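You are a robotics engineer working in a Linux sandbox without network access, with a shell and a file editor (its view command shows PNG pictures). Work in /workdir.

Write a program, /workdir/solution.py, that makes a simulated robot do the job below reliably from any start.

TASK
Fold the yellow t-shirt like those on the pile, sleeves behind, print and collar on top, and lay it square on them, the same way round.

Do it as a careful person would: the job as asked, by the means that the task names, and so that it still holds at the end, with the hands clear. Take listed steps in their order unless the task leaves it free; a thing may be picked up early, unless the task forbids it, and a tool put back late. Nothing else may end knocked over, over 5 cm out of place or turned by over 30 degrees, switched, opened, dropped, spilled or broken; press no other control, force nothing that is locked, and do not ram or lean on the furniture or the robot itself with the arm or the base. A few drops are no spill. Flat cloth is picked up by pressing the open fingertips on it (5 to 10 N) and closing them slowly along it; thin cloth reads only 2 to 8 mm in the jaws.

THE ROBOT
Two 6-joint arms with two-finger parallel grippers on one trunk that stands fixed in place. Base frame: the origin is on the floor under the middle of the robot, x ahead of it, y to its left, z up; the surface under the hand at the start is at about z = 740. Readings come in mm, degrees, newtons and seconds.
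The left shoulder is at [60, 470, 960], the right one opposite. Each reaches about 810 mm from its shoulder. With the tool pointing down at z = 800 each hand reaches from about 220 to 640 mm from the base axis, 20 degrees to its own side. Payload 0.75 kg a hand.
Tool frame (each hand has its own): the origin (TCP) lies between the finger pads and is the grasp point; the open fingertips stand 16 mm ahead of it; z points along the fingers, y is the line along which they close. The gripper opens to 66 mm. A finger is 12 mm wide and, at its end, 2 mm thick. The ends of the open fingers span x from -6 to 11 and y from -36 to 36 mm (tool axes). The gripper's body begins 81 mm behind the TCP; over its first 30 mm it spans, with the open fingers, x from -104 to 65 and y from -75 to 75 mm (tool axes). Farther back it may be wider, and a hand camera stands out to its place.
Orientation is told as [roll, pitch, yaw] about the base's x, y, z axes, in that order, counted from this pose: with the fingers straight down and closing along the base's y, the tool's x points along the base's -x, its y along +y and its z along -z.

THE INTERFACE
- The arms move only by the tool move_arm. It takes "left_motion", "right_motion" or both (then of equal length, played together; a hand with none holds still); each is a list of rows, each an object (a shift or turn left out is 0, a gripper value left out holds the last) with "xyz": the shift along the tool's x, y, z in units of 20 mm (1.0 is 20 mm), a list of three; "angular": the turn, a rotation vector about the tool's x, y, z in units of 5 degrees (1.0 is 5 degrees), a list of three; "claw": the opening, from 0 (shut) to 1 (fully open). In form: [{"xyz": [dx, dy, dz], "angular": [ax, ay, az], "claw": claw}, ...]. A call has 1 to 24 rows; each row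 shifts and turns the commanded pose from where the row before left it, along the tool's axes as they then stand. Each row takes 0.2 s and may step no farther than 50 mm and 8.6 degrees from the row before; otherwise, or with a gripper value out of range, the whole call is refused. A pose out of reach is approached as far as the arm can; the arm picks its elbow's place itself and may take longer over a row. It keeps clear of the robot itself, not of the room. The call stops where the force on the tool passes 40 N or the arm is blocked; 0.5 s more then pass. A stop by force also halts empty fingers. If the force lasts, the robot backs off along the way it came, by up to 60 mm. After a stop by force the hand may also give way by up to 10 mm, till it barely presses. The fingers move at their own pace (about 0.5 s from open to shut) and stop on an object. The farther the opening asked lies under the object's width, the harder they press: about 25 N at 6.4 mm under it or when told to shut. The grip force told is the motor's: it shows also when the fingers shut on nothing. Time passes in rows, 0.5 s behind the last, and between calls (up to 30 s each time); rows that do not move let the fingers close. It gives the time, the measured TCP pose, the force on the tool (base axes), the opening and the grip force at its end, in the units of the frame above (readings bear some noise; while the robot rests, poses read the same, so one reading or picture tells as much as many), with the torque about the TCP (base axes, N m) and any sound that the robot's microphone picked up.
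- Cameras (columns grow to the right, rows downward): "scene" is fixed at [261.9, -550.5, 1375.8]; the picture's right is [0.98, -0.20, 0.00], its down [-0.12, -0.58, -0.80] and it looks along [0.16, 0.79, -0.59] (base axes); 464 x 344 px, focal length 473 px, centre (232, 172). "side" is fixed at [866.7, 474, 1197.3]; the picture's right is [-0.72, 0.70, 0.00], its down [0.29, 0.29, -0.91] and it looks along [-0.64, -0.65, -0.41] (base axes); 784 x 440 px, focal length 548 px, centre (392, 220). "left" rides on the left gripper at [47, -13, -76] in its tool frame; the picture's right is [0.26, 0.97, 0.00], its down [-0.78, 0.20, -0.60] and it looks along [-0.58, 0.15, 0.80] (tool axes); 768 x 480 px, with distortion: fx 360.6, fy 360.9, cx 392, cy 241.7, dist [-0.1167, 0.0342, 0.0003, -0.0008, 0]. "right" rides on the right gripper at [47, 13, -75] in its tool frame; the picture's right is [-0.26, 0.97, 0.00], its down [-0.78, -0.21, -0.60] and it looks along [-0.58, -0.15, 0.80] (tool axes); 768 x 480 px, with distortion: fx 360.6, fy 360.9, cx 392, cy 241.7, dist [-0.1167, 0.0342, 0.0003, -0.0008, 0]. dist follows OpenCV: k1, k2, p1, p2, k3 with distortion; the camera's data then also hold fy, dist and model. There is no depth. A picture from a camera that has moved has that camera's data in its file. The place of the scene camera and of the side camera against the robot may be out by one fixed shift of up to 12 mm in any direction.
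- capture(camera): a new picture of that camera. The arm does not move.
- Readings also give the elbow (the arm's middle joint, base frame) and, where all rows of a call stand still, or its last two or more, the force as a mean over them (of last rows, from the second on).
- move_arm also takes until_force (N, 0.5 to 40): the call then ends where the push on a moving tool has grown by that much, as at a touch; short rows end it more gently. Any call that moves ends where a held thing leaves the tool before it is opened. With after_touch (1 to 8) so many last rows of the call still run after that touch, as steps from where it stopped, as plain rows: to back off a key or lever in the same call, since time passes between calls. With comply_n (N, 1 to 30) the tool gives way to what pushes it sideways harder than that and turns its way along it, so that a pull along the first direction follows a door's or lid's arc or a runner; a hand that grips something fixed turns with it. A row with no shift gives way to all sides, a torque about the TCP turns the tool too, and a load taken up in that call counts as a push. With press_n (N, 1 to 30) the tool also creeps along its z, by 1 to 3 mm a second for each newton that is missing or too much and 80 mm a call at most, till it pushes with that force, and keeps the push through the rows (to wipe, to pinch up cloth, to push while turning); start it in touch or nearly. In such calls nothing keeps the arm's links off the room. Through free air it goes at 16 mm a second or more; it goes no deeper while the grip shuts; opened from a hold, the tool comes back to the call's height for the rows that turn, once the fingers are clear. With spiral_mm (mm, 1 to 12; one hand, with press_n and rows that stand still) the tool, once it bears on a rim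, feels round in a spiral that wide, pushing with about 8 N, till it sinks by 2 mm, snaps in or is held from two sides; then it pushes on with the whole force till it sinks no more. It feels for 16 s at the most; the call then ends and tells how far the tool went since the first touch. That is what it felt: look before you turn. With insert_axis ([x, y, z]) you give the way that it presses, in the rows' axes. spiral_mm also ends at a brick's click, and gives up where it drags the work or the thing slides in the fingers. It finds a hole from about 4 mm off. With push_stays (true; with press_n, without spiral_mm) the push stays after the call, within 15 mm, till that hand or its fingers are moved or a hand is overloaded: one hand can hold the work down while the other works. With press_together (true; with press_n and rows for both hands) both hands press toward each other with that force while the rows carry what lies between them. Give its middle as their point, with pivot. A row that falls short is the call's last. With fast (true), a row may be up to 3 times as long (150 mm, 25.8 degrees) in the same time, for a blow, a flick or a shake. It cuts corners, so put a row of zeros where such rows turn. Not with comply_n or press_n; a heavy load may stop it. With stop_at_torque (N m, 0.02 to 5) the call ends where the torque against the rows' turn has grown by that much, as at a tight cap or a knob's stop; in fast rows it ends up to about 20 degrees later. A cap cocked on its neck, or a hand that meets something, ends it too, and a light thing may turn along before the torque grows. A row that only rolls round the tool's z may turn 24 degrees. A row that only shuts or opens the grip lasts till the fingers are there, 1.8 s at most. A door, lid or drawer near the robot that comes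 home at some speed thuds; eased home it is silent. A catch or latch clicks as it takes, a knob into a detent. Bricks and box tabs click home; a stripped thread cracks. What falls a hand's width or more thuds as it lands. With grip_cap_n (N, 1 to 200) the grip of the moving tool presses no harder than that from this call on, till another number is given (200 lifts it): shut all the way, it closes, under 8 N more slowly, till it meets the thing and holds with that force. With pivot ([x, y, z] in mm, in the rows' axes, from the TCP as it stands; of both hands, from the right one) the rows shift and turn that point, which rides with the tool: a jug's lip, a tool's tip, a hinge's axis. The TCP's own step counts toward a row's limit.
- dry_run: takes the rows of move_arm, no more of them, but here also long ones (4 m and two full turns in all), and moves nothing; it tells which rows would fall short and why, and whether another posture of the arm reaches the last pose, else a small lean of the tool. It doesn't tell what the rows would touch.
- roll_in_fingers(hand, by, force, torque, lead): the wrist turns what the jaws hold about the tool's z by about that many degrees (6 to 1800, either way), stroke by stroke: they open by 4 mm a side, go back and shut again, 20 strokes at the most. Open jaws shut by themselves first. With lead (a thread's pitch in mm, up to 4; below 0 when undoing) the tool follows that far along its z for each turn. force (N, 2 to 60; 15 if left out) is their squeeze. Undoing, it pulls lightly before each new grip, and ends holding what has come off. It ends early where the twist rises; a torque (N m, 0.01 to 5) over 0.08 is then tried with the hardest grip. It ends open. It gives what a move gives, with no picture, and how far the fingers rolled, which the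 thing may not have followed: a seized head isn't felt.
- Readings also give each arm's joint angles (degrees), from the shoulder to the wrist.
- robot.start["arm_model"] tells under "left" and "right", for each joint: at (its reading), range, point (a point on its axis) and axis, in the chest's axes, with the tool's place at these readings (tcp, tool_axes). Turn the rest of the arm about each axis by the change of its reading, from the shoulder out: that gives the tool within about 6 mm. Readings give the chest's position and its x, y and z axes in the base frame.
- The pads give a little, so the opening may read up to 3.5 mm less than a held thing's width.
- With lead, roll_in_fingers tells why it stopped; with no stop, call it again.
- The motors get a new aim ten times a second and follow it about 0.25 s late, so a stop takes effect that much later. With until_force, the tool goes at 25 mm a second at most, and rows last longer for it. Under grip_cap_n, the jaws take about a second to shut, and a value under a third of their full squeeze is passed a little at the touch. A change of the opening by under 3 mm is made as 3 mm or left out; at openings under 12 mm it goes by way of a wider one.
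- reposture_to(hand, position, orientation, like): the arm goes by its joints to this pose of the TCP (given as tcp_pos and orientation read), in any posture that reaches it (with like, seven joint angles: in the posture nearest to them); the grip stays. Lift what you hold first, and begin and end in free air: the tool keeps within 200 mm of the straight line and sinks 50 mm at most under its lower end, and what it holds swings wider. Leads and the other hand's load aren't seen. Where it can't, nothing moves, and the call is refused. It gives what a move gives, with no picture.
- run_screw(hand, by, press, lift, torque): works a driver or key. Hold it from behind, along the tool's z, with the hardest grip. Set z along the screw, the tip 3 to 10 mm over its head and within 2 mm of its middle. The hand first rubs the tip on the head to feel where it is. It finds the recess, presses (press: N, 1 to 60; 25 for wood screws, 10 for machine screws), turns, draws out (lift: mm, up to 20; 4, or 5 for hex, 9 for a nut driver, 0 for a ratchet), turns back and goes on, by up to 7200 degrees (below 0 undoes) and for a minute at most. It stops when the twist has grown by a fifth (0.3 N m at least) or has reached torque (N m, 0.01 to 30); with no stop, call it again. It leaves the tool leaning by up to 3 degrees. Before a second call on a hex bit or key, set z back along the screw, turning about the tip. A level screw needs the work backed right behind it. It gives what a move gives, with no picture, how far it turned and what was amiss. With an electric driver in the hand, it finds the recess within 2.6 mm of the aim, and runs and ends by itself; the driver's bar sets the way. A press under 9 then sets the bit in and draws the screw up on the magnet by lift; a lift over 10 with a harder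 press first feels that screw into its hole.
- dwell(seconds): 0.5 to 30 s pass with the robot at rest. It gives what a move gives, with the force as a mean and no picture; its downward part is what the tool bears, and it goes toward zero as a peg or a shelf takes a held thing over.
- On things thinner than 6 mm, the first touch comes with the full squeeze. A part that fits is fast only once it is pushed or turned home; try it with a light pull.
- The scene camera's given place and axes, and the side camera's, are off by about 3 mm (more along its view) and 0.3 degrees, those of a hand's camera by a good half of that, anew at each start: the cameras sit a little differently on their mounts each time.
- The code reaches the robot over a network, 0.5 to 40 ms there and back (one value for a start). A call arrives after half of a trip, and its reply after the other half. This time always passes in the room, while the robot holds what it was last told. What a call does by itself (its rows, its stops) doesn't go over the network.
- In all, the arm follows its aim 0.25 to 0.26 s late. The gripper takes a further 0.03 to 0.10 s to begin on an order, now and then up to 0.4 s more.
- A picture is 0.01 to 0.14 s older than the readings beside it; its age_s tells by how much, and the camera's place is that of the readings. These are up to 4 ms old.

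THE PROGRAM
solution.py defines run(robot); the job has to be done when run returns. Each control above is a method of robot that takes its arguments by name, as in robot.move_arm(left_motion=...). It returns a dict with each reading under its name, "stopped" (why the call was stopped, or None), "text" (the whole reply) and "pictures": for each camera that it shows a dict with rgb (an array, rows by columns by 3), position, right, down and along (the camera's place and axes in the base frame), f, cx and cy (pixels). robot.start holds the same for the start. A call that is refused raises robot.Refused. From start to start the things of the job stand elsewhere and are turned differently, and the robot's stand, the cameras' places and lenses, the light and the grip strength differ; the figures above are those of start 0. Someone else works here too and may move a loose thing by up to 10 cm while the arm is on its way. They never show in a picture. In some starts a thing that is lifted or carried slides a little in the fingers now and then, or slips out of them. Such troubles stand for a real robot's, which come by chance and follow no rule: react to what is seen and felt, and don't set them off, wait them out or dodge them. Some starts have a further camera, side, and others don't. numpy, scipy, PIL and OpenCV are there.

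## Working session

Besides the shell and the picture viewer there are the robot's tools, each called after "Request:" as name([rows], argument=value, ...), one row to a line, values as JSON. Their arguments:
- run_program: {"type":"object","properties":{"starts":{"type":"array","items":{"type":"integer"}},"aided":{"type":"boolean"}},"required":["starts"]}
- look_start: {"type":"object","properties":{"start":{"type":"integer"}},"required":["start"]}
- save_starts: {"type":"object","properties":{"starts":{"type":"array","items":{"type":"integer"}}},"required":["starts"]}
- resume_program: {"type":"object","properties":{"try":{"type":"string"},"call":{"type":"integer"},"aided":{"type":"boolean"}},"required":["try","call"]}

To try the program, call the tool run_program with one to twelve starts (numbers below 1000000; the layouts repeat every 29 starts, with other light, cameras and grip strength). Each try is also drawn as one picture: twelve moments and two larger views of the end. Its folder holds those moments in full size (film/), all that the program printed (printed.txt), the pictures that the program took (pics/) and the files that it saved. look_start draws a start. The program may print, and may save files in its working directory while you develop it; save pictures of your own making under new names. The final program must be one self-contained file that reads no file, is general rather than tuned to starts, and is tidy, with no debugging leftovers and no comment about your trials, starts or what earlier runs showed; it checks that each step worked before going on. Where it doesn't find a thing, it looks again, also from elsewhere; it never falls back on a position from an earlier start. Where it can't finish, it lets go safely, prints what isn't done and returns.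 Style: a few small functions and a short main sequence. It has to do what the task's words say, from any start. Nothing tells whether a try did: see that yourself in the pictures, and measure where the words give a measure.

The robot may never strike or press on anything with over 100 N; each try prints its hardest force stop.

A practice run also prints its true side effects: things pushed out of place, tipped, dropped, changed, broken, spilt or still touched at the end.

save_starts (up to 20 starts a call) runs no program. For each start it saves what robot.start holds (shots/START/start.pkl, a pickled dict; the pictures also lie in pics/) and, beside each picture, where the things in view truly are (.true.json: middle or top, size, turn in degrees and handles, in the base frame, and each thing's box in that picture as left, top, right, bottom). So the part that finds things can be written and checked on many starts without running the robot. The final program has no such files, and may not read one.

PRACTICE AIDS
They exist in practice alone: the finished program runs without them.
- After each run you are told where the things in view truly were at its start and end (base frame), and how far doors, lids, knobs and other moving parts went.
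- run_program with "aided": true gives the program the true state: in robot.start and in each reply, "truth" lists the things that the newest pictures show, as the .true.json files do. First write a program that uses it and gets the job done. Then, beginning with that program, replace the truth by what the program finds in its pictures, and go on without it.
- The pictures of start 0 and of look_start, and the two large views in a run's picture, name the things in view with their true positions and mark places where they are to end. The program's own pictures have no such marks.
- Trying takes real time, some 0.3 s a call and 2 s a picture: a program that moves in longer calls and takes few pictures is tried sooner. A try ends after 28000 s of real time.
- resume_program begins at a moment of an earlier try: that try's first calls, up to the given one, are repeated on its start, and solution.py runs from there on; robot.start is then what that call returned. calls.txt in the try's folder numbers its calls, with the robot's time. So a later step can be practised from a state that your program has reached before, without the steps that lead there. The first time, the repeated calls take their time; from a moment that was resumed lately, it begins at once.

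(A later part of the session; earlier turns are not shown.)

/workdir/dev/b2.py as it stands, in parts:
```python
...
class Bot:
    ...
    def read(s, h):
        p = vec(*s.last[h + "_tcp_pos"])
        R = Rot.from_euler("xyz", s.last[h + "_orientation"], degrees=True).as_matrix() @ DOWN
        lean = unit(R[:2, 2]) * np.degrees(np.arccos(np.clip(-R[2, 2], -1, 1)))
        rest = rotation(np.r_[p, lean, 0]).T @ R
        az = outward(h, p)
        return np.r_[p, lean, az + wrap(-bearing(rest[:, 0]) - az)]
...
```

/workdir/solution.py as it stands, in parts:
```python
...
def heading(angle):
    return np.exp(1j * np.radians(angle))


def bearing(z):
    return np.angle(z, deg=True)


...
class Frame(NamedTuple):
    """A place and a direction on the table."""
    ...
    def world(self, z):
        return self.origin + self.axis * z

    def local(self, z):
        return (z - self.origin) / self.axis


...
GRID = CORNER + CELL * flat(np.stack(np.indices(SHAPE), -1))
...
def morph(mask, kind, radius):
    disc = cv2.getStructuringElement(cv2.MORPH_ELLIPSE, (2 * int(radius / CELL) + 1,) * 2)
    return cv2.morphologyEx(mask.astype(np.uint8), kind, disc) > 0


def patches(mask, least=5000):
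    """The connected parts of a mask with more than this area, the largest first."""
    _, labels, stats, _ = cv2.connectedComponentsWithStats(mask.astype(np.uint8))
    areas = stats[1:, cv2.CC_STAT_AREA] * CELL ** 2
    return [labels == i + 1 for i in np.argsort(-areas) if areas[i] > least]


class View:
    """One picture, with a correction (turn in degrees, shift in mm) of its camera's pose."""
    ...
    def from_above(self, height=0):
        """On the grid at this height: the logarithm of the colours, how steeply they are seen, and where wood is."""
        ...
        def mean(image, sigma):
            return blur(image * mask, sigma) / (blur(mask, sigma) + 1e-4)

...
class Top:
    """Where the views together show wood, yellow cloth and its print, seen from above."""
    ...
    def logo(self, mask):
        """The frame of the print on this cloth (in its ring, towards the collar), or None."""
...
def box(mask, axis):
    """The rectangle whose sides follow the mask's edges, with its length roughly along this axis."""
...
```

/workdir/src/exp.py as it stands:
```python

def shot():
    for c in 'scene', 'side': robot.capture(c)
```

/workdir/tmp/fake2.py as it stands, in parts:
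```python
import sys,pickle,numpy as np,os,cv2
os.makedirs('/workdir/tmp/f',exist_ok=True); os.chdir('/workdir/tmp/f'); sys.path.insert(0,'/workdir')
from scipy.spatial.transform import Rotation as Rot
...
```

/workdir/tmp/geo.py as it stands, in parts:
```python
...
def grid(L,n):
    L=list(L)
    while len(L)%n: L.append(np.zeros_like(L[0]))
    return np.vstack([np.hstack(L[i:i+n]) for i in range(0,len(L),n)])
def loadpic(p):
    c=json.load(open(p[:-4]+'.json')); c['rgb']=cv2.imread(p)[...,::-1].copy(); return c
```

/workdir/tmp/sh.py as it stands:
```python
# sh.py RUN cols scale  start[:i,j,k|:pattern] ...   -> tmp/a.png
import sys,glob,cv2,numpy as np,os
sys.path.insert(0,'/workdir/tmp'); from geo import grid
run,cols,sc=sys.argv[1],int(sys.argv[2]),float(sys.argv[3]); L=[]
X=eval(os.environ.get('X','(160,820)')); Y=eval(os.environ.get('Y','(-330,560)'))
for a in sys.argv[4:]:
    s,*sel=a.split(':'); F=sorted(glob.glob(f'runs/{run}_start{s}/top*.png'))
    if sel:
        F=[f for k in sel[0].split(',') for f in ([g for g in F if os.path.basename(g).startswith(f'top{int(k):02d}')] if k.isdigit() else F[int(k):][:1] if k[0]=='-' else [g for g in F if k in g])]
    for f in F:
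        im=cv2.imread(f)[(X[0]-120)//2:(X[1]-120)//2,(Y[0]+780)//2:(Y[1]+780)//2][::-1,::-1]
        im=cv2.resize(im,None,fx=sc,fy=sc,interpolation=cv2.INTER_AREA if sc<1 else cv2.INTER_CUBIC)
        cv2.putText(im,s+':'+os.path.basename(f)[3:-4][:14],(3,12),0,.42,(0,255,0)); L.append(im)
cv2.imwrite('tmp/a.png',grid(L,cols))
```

View /workdir/tmp/a.png

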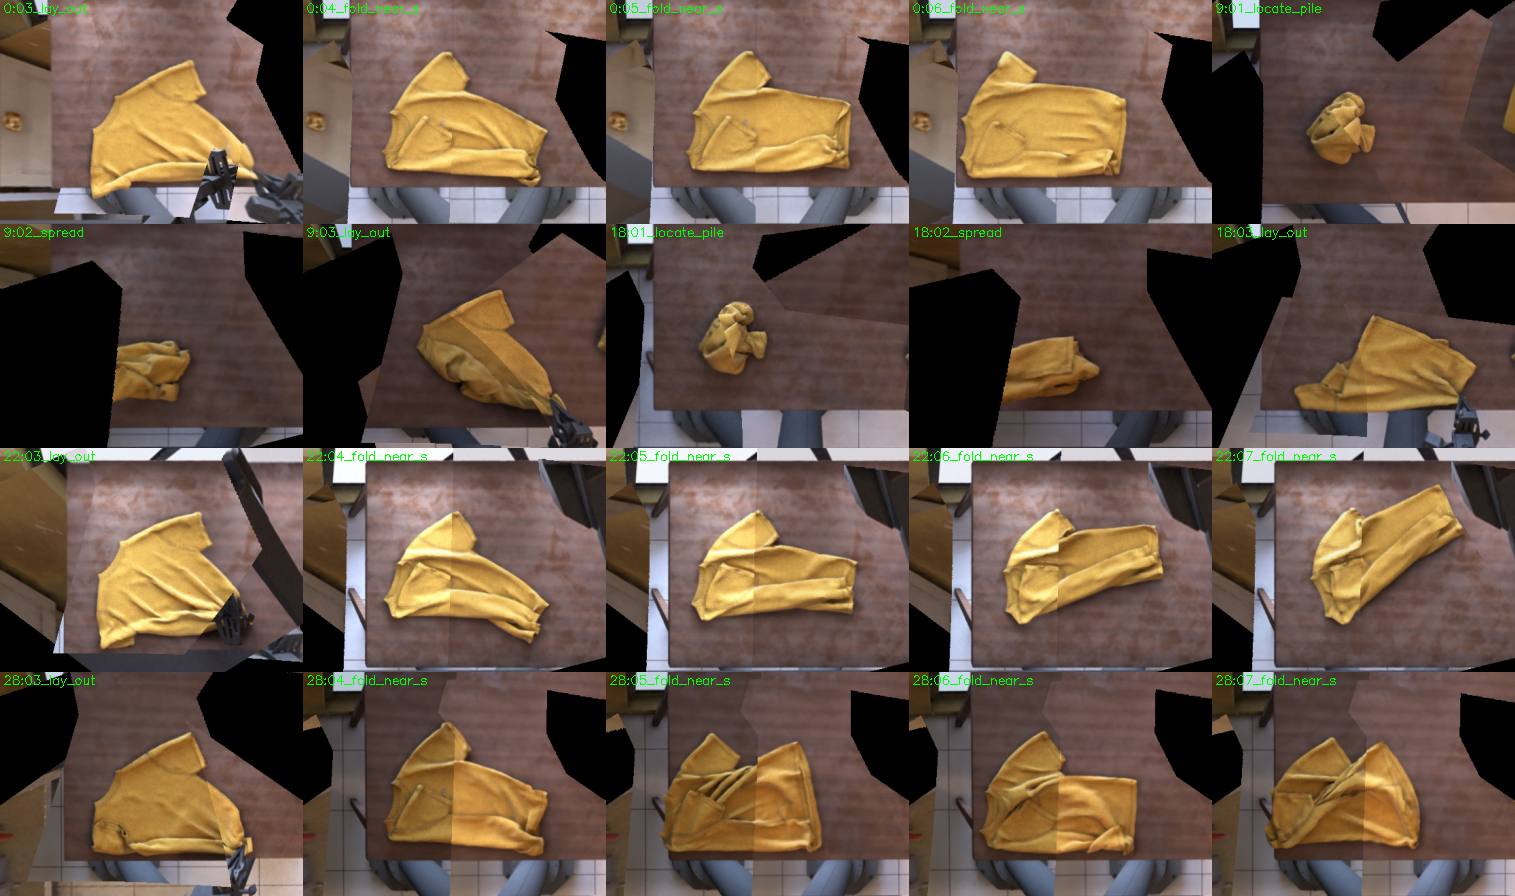

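```bash
cd /workdir; python3 - <<'E'
import glob,re
for d in sorted(glob.glob('runs/02[678]_*')+glob.glob('runs/047_*')):
    L=open(d+'/log.txt').read().split('\n'); out=[]; 
    for l in L:
        m=re.search(r'\. (\w+) 1 \[.*w (\S+)',l)
        if m and float(m[2])<14: out.append(m[1][0]+m[2])
        if ' tail ' in l: out.append('T'+l.split()[-1])
        if ' diagonal ' in l: out.append('D'+l.split()[3][0]+l.split()[-1][:-5])
        if ' flat ' in l: out.append('F'+l.split()[-1]); break
    print(d[5:].replace('start',''),' '.join(out[:14]))
E
X='(260,560)' Y='(-80,220)' python3 tmp/sh.py 047 6 1.6 1:spread 2:spread 4:spread 13:spread 25:spread 3:spread 0:spread 17:spread 22:2 28:spread 9:2 18:2
```

```text
026_0 
026_1 
026_11 
026_13 
026_16 
026_17 
026_19 
026_2 
026_22 
026_23 
026_25 
026_9 
027_0 l4.8 r6.5 l2.0 F(442+195j)
027_1 l4.8 r3.0 l3.8 r5.2 l3.2 r3.0
027_11 l4.5 r3.8 l2.0 F(437+222j)
027_13 
027_16 l4.3 r4.3 l3.9 r5.5 l5.3 r3.6
027_17 l4.7 r5.9 l2.2 r4.0 l0.0 l2.2
027_19 l3.6 r9.6 l3.3 F(478+75j)
027_2 l4.5 r7.3 l3.6 r3.4 l3.4 r3.4 l3.1
027_22 l5.4 r8.4 l3.0 l5.7 r4.5 l5.4 r6.3 l3.3 F(454+124j)
027_23 l3.6 r8.4 l6.6 l3.6 r6.3 l3.3 F(485-21j)
027_25 l4.5 r3.8 l3.2 r6.5 l4.0 r5.5
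027_9 
028_0 l4.6 T-10.0 r6.1 DT115 l4.1 F(471+79j)
028_1 l4.8 T-16.0 r2.5 DT118 l3.2 F(467+134j)
028_11 l4.2 T-4.0 r5.6
028_13 l3.8 T-12.0 r5.6 DT113 l3.5 F(478+99j)
028_16 l4.9 T-18.0 r6.7 DT110 l3.4 F(442+88j)
028_17 l4.7 T10.0 r4.7 DT129 l3.4 F(479+58j)
028_2 l4.2 T-6.0 r7.0 DT112 l3.4 F(460-20j)
028_22 l4.2 T6.0 r3.0 DT113 l3.0 F(461+175j)
028_23 l3.9 T-26.0 r8.7 DT115 l3.9 F(470-8j)
028_25 l4.2 T-40.0 r5.8 r4.8 DT113 l4.2 F(457+166j)
028_4 l4.2 T28.0 r6.7 DT117 l3.4 F(484+77j)
028_9 l4.3 T12.0 r7.0 DT124 l3.1 F(476+2j)
047_0 l4.4 T-2.0 r4.2 DT118 l4.1 F(468+40j)
047_1 l4.8 T-14.0 r3.5 DT111 l3.2 F(452+195j)
047_13 l4.5 T-40.0 r4.9 DT122 l3.1 F(448+146j)
047_17 l4.7 T-18.0 r8.7 DT114 l3.4 F(470+36j)
047_18 l4.8 T2.0 r2.9 DF92 l4.2 T140.0 r3.2 DF66 l4.5 T-28.0 r5.8 DF85 l4.8 T156.0
047_2 l4.8 T20.0 r5.0 DT114 l3.4 F(456+170j)
047_22 l4.2 T20.0 r9.3 DT119 l3.3 F(470-1j)
047_25 l4.2 T-28.0 r4.0 DT113 l3.2 F(457+154j)
047_28 l4.2 T0.0 r4.6 DT112 l3.0 F(462+70j)
047_3 l4.5 T-12.0 r5.3 DT118 l3.4 F(479+79j)
047_4 l3.6 T14.0 r4.2 DT125 l2.8 F(465+180j)
047_9 l4.5 T0.0 r7.9 DT86 l4.3 T74.0 r5.1 DF114 l4.3 T66.0 r5.2 DT96 l3.3 F(409+160j)
```

View /workdir/tmp/a.png

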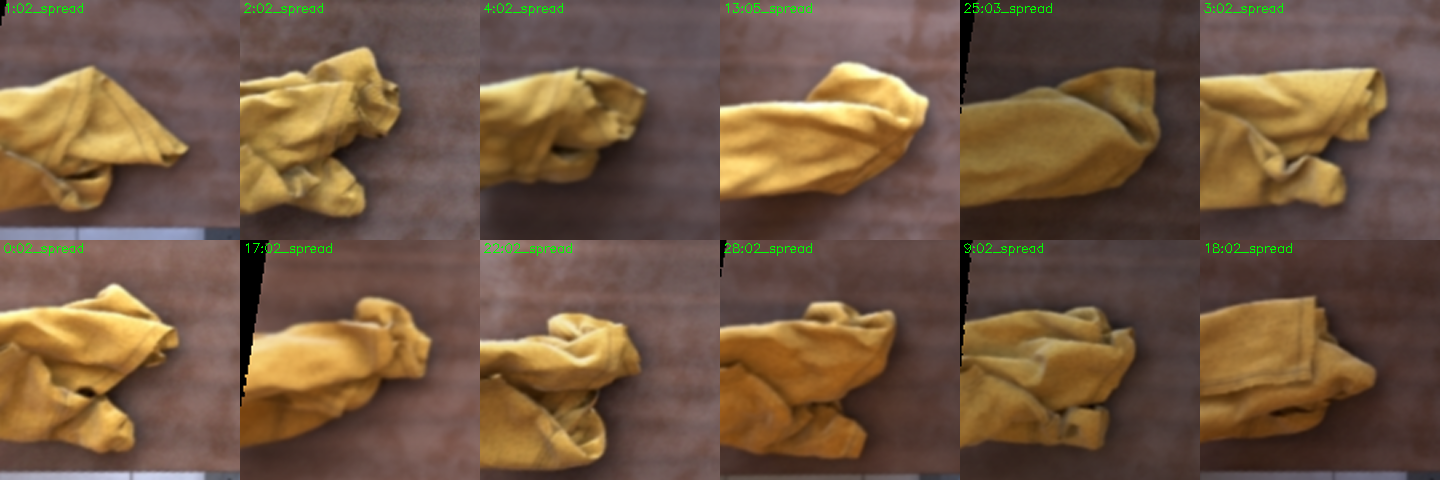

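```bash
cd /workdir; cat > tmp/pile_test.py <<'E'
import sys,glob,re,os,pickle,numpy as np,cv2
sys.path.insert(0,'/workdir'); sys.path.insert(0,'/workdir/tmp'); os.chdir('/workdir/tmp/f')
import solution as S; from geo import *
out=[]; L=[]
for d in sorted(glob.glob('/workdir/runs/047_*')):
    log=open(d+'/log.txt').read(); t=re.findall(r'771.0: \(\[(\S+), (\S+)\], (\S+)\)',log)
    fx=eval(re.search(r'LOOK 1 locate_pile fix (.*)',log)[1])
    V=[S.View(n,loadpic(f'{d}/pics/{k}_{n}.png'),f) for k,n,f in zip(('002','003','000'),('left','right','scene'),fx)]
    if not t: continue
    T=S.Frame(complex(float(t[-1 if 'start28' in d and 0 else 0][0]),float(t[0][1])),S.heading(float(t[0][2]))); row=[d[-7:]]
    for h in 32,41:
        top=S.Top(V,h); m=[m for m in S.patches(S.morph(top.cloth,cv2.MORPH_OPEN,12),20000) if abs(S.GRID[m].mean()-T.origin)<120]
        if not m: continue
        lg=top.logo(m[0]); b=S.box(m[0],lg.axis if lg else 1)
        row+=[h,np.round(T.local(b.frame.origin)),round(S.bearing(b.frame.axis/T.axis),1),np.round(b[1:]),lg and (np.round(T.local(lg.origin)),round(S.bearing(lg.axis/T.axis)))]
    print(*row)
    i,j=np.indices((300,300)); z=T.world((150-i)+1j*(150-j)); q=(z-S.CORNER)/2
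    c=np.clip(np.exp(V[1].from_above(41)[0])-3,0,255).astype('u1'); im=cv2.remap(c,q.imag.astype('f4'),q.real.astype('f4'),2)[...,::-1].copy(); cv2.rectangle(im,(43,28),(257,272),(255,255,255)); cv2.putText(im,d[-2:],(3,14),0,.5,(0,255,0)); L.append(im)
cv2.imwrite('/workdir/tmp/a.png',grid(L,5))
E
python3 tmp/pile_test.py 2>&1 | sed 's/np.complex128//g'
```

```text
_start0 32 (-2-3j) 0.0 [233. 210.   3.] ((-5+6j), -1) 41 (-4-5j) -0.1 [230. 206.   2.] ((-7+3j), -1)
_start1 32 (-2-8j) -2.5 [232. 214.   2.] ((-5-0j), -9) 41 (-6-13j) -2.8 [228. 211.   9.] ((-5-4j), -6)
start13 32 -2j 8.0 [245. 267.  16.] ((-6+11j), 28) 41 (3-6j) -0.5 [242. 258.  20.] ((-2+6j), 13)
start17 32 (8-3j) -2.7 [235. 208.   4.] ((1+3j), -2) 41 (10-5j) -2.9 [231. 204.   4.] ((2+1j), -2)
start18 32 (6-4j) -2.3 [239. 212.   1.] ((-4+3j), -3) 41 (8-7j) -2.3 [235. 208.   1.] ((-1+1j), -3)
_start2 32 (4-4j) -1.5 [237. 207.   2.] ((-4+3j), -2) 41 (5-7j) -1.7 [232. 204.   2.] ((-3+1j), -2)
start22 32 (3-0j) -0.8 [232. 207.   2.] ((5+8j), 1) 41 (3-3j) -0.8 [228. 204.   2.] ((1+4j), 0)
start25 32 (-2-0j) -2.6 [239. 229.   3.] ((-7+1j), 16) 41 2j -3.2 [238. 242.   2.] ((-4-0j), 2)
start28 32 (-6-2j) -0.6 [231. 209.   1.] ((-8+6j), -1) 41 (-8-6j) -0.5 [228. 206.   1.] ((-10+3j), 0)
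_start3 32 (1+1j) -1.6 [234. 208.   1.] ((-4+9j), -4) 41 (1-3j) -2.1 [230. 205.   1.] ((-4+5j), -4)
_start4 32 (-2-4j) -2.9 [236. 212.   2.] ((-10+5j), -2) 41 -9j -3.1 [233. 209.   1.] ((-8+0j), -2)
_start9 32 (3-5j) -2.0 [234. 209.   1.] ((-5+4j), -3) 41 (4-8j) -2.0 [230. 206.   1.] ((-4+1j), -3)
```

View /workdir/tmp/a.png

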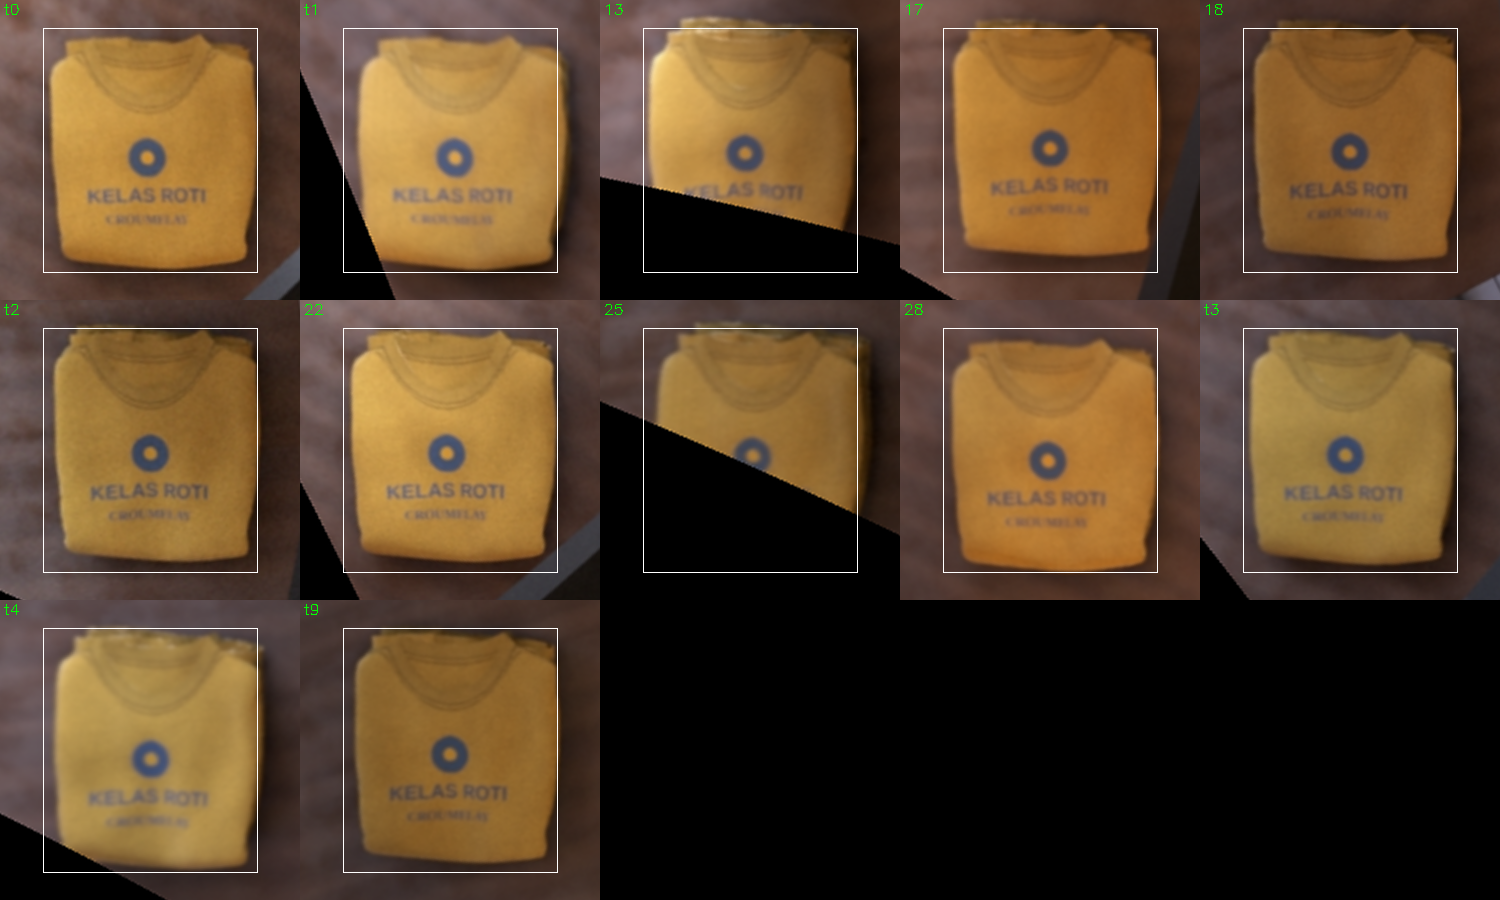

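```bash
cd /workdir; wc -l src/*.py; cat src/a_move.py; cat src/dbg.py; cat tmp/build.py
```

```text
  209 src/a_move.py
  290 src/b_see.py
  364 src/c_job.py
   94 src/dbg.py
    3 src/exp.py
  960 total
"""Folds the t-shirt like those on the pile and lays it on them.

Places on the table are complex numbers x + iy (mm), angles are degrees, heights count from the table's top.
A pose is [x, y, z, lean towards x, lean towards y, yaw]; the fingers close across the yaw.
"""
from contextlib import suppress
from typing import NamedTuple

import cv2
import numpy as np
from scipy import ndimage
from scipy.optimize import least_squares
from scipy.spatial.transform import Rotation

TABLE = 740.0
LENGTH, WIDTH, PILE_HEIGHT = 244, 215, 41
HANDS = ("left", "right")
SHOULDER = {"left": np.array([60., 470, 960]), "right": np.array([60., -470, 960])}
DOWN = np.diag([-1., 1, -1])


class Setback(Exception):
    """A step did not work."""


def check(condition, complaint):
    if not condition:
        raise Setback(complaint)


def heading(angle):
    return np.exp(1j * np.radians(angle))


def bearing(z):
    return np.angle(z, deg=True)


def unit(z):
    return z / (abs(z) + 1e-9)


def wrap(angle, period=360):
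    return (angle + period / 2) % period - period / 2


def flat(points):
    return points[..., 0] + 1j * points[..., 1]


class Frame(NamedTuple):
    """A place and a direction on the table."""
    origin: complex
    axis: complex

    def world(self, z):
        return self.origin + self.axis * z

    def local(self, z):
        return (z - self.origin) / self.axis


# ---------------------------------------------------------------- moving

def pose(place, height, yaw, lean=0j):
    return np.array([place.real, place.imag, TABLE + height, lean.real, lean.imag, yaw])


def raised(p, by):
    return p + [0, 0, by, 0, 0, 0]


def rotation(p):
    lean = Rotation.from_rotvec([p[4], -p[3], 0], degrees=True)
    return (lean * Rotation.from_euler("z", p[5], degrees=True)).as_matrix() @ DOWN


def outward(hand, place):
    return bearing(place - flat(SHOULDER[hand]))


def slack(hand, position, leans):
    """How far inside the arm's range the tool is at this position, for each of these leans."""
    leans = np.radians(np.atleast_2d(leans))
    tilt = np.linalg.norm(leans, axis=1)
    tool = np.c_[leans * np.sinc(tilt / np.pi)[:, None], -np.cos(tilt)]
    wrist = position - 200 * tool - SHOULDER[hand]
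    radius, span = abs(flat(wrist)), np.linalg.norm(wrist, axis=1)
    slope, bend = np.arctan2(radius, wrist[:, 2]), np.arccos(np.minimum(span / 606, 1))
    along = (tool[:, 2] + 1j * (flat(tool) / unit(flat(wrist))).real) * np.exp(-1j * (slope + bend))
    pitch = np.degrees(np.arccos(np.clip(along.real, -1, 1)))
    return np.min([595 - span, 2 * (78.8 - np.degrees(slope - bend)), 2 * (120 - pitch), 100 * along.imag - 12], axis=0)


def reachable(hand, p):
    """The pose, leaning more or less far away from the shoulder and drawn back towards it as the arm needs."""
    out = heading(outward(hand, flat(p)))
    way = np.array([out.real, out.imag])
    leans = np.linspace([p[3:5]] * 2, np.outer((110, -10), way), 220).reshape(-1, 2)
    for back in range(0, 100, 3):
        position = p[:3] - back * np.r_[way, 0]
        room = np.minimum(slack(hand, position, leans), 0)
        if room.max() == 0:
            break
    return np.r_[position, leans[room.argmax()], p[5]]


def touching(hand, place, yaw, tilt=0, top=0):
    """The pose with both fingertips on a surface round this place, tilted as far as the arm needs."""
    for lean in sorted(range(47), key=lambda lean: abs(lean - tilt)):
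        p = pose(place, top, yaw, lean * heading(yaw))
        axes = rotation(p)
        p[:2] -= (axes @ [5, 0, 16])[:2]
        p[2] -= min((axes @ [x, 0, 16])[2] for x in (-6, 11))
        if slack(hand, p[:3], p[3:5])[0] >= 0:
            break
    return p


def closing(hand, place, along, tilt=0):
    """The touching pose that closes as nearly along this direction as the arm can."""
    out = outward(hand, place)
    bias = -25 if hand == "left" else 25
    off = wrap(bearing(along) + 90 - out - bias, 180) + bias
    for cut in range(0, 120, 5):
        p = touching(hand, place, out + np.sign(off) * max(abs(off) - cut, 0), tilt)
        if slack(hand, p[:3], p[3:5])[0] >= 0:
            return p
    raise Setback(f"the {hand} hand does not reach the cloth")


def viewpoint(hand, place):
    """A pose whose camera sees this place from above, between the open fingers."""
    side = 1 if hand == "left" else -1
    at = complex(np.clip(place.real + 90, 480, 600), np.clip(place.imag + 215 * side, -690, 690))
    out = outward(hand, at)
    return pose(at, 530, out - 160 * side, 36 * heading(out))


class Arms:
    """Moves the hands along lists of poses."""

    def __init__(self, robot):
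        self.robot, self.reply = robot, robot.start
        self.goal = {hand: self.measured(hand) for hand in HANDS}
        self.sent = dict(self.goal)

    def measured(self, hand):
        position = np.array(self.reply[hand + "_tcp_pos"], float)
        axes = Rotation.from_euler("xyz", self.reply[hand + "_orientation"], degrees=True).as_matrix() @ DOWN
        lean = unit(flat(axes[:, 2])) * np.degrees(np.arccos(np.clip(-axes[2, 2], -1, 1)))
        p = np.r_[position, lean.real, lean.imag, 0]
        out = outward(hand, flat(p))
        p[5] = out + wrap(-bearing(flat((rotation(p).T @ axes)[:, 0])) - out)
        return p

    def rows(self, legs, step, turn):
        """Equally many rows for each hand, from the first pose of its leg to the second."""
        paths = {hand: np.array([self.sent[hand], *(reachable(hand, p) for p in np.linspace(*leg, 13)[1:])])
                 for hand, leg in legs.items()}
        cost = np.zeros(12)
        for path in paths.values():
            turns = Rotation.from_matrix([rotation(p).T @ rotation(q) for p, q in zip(path, path[1:])])
            shifts = np.linalg.norm(np.diff(path[:, :3], axis=0), axis=1)
            cost = np.max([cost, shifts / step, np.degrees(turns.magnitude()) / turn], axis=0)
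        time = np.r_[0, np.cumsum(cost + 1e-6)]
        ticks = np.linspace(0, time[-1], int(time[-1]) + 2)
        rows = {}
        for hand, path in paths.items():
            self.goal[hand], self.sent[hand] = legs[hand][1], path[-1]
            path = np.array([np.interp(ticks, time, column) for column in path.T]).T
            rows[hand] = [{"xyz": list(rotation(p).T @ (q - p)[:3] / 20),
                           "angular": list(Rotation.from_matrix(rotation(p).T @ rotation(q)).as_rotvec(True) / 5)}
                          for p, q in zip(path, path[1:])]
        return rows

    def call(self, rows, **options):
        """Plays the rows; tells whether the arms could follow them all."""
        self.reply = self.robot.move_arm(**{hand + "_motion": rows[hand] for hand in rows}, **options)
        short = self.reply["stopped"] or "out of reach" in self.reply["text"]
        for hand in rows if short else ():
            self.goal[hand] = self.sent[hand] = self.measured(hand)
        check(not self.reply["stopped"], self.reply["stopped"])
        return not short

    def go(self, paths, step=48, turn=8, opening=None, retries=2, **options):
        """paths gives each moving hand a pose or a list of poses; step may be a list, one for each leg."""
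        paths = {hand: np.atleast_2d(path) for hand, path in paths.items()}
        rows = {hand: [] for hand in paths}
        for i, size in enumerate(np.broadcast_to(step, max(map(len, paths.values())))):
            legs = {hand: (self.goal[hand], path[min(i, len(path) - 1)]) for hand, path in paths.items()}
            for hand, leg in self.rows(legs, size, turn).items():
                rows[hand] += leg if opening is None else [dict(row, claw=opening[hand] / 66) for row in leg]
        for i in range(0, max(map(len, rows.values())), 24):
            if not self.call({hand: rows[hand][i:i + 24] for hand in rows}, **options):
                if max(np.linalg.norm((path[-1] - self.goal[hand])[:3]) for hand, path in paths.items()) > 30:
                    check(retries, "a pose is out of reach")
                    self.go({hand: path[-1] for hand, path in paths.items()}, np.max(step), turn, opening, retries - 1, **options)
                return

    def swift(self, paths, opening=None):
        self.go(paths, step=90, turn=22, opening=opening or dict.fromkeys(paths, 66), fast=True)

    def grip(self, hands, opening, **options):
        self.call({hand: [{"claw": opening / 66}] for hand in hands}, **options)

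    def holds(self, hand, thickness=1):
        return self.reply[hand + "_gripper_width"] > thickness and self.reply[hand + "_gripper_force"] > 5



# ================================================================ development only
import time as _time, traceback as _tb
np.set_printoptions(suppress=True, precision=1, linewidth=200)
_LOG = open("log.txt", "w")
VAR = dict(attempts=3, until=130, cap=1e9, high=40, near=18, flap=80, ahead=176, shift=10, deep=16, end=-114, step=48, shots=())
_S = dict(t=0, n=0, k=0)
def _f(a):
    if isinstance(a, (float, np.floating)): return f"{a:.1f}"
    if isinstance(a, tuple): return "(" + " ".join(map(_f, a)) + ")"
    return str(a)
def note(*a):
    print(f"{_S['t']:.0f}s #{_S['n']}", *map(_f, a), file=_LOG, flush=True)
class _Robot:
    def __init__(s, r): s.r, s.start, s.Refused = r, r.start, r.Refused
    def move_arm(s, **k):
        L = s.r.move_arm(**k); _S['t'] = L['t']; _S['n'] += 1
        if L['t'] > VAR['cap']: raise _Enough
        extra = [l for l in L['text'].split('\n') if l and ':' not in l[:32] and 'joints allow' not in l]
        if L['stopped'] or extra: note("!!", L['stopped'], extra)
        return L
    def capture(s, camera):
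        L = s.r.capture(camera=camera); _S['n'] += 1
        for t in L.get('truth') or []:
            if 'own_corners' in t: _S['truth'] = t
            elif 'size' in t: _S.setdefault('pile', {})[t['centre'][2]] = (t['centre'][:2], t['yaw'] + 90)
        return L
_call = Arms.call
def _logged(s, rows, **o):
    ok = _call(s, rows, **o)
    for h in rows:
        note("  .", h, len(rows[h]), s.sent[h].round(), "err", (s.measured(h) - s.sent[h])[:3].round(), "F", np.round(s.reply[h + "_force"]), "w", s.reply[h + "_gripper_width"])
    if (VAR['shots'] == 1 or _S.get('step') in VAR['shots']) and any(map(s.holds, HANDS)):
        for c in 'scene', 'side':
            if c in s.robot.start['pictures']: s.robot.capture(c)
    return ok
Arms.call = _logged
def _save(eyes):
    im = np.zeros((*SHAPE, 3), np.uint8); best = np.zeros(SHAPE)
    for v in eyes.views:
        c, steep, _ = v.from_above(6); u = steep > best; best[u] = steep[u]; im[u] = np.clip(np.exp(c[u]) - 3, 0, 255)
    _S['k'] += 1
    cv2.imwrite(f"top{_S['k']:02d}_{_S.get('step')}.png", im[..., ::-1])
    t = _S.pop('truth', None)
    note("LOOK", _S['k'], _S.get('step'), "fix", [v.fix.round(2).tolist() for v in eyes.views])
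    if t: note("  truth", {k: v for k, v in t.items() if k not in ("name", "box")}, _S.pop('pile', []))
_look = Eyes.look
def _looked(s, *a, **k):
    _look(s, *a, **k); _save(s)
Eyes.look = _looked
class _Enough(Exception): pass
def _wrap(name):
    f = globals()[name]
    def g(*a, **k):
        old = _S.get('step'); _S['step'] = name; note("STEP", name)
        if name == 'locate_pile': _save(a[0]); note('left edge', a[0].left_edge)
        try: return f(*a, **k)
        except Setback as e: note("SETBACK", name, e); raise
        finally:
            _S['step'] = old
            if name == 'put_down' and _S['t'] > VAR['until']: raise _Enough
    globals()[name] = g
for _n in "locate_pile spread lay_out fold_near_side fold_far_side fold_hem open_hem stack turn_shirt slide_pile lay_on_pile inspect put_down".split(): _wrap(_n)
_run = run
def resumed(robot):
    r = _Robot(robot); r.start = dict(robot.start, pictures={})
    for n in "scene", "side":
        try: r.start['pictures'][n] = r.capture(n)['pictures'][n]
        except Exception: pass
    q = open('/workdir/tmp/queue.txt').read().split('\n'); open('/workdir/tmp/queue.txt', 'w').write('\n'.join(q[1:])); note('EXP', q[0])
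    arms = Arms(r); import re, glob
    for hand in HANDS:  # the commanded pose of the earlier try
        for f in glob.glob('/workdir/runs/' + q[0].split('#')[1].strip() + '*/log.txt'):
            P = [np.array(m.split(), float) for m in re.findall(r'\. ' + hand + r' \d+ \[([^]]*)\] err \[([^]]*)\]', open(f).read()) for m in [m[0] + ' ' + m[1]]]
            p = min(P, key=lambda p: np.linalg.norm(p[:3] + p[6:] - arms.goal[hand][:3]))
            note('sync', hand, p, arms.goal[hand]); arms.goal[hand] = arms.sent[hand] = p[:6]
    eyes = Eyes(r, arms); locate_pile(eyes)
    globals().update(arms=arms, eyes=eyes, robot=r)
    try: exec(open('/workdir/src/exp.py').read() + '\n' + q[0], globals())
    except Setback as e: print('Setback', e)
def run(robot):
    note("clock", _time.strftime('%H:%M:%S'))
    if robot.start.get('t', 0) > 1:
        try: resumed(robot)
        except _Enough: pass
        except Exception: note("CRASH", _tb.format_exc()); print('crash')
        return note("END", _time.strftime('%H:%M:%S'))
    key = round(robot.start['left_tcp_pos'][0] + 1000 * robot.start['left_tcp_pos'][1])
    VAR.update(_VARIANTS.get(key, {})); note("VAR", VAR)
    try: _run(_Robot(robot))
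    except _Enough: pass
    except Exception: note("CRASH", _tb.format_exc()); print('crash')
    note("END", _time.strftime('%H:%M:%S'))
# build.py [final] | build.py "start:dict" ...
import sys,pickle
src=''.join(open(f'/workdir/src/{f}.py').read() for f in ('a_move','b_see','c_job'))
if sys.argv[1:]!=['final']:
    V={}
    for a in sys.argv[1:]:
        ss,d=a.split(':',1)
        for s in ss.split(','):
            p=pickle.load(open(f'/workdir/shots/{s}/start.pkl','rb'))['left_tcp_pos']; V[round(p[0]+1000*p[1])]=eval(f'dict({d})')
    src+=open('/workdir/src/dbg.py').read()+f'_VARIANTS = {V!r}\n'
open('/workdir/solution.py','w').write(src)
```

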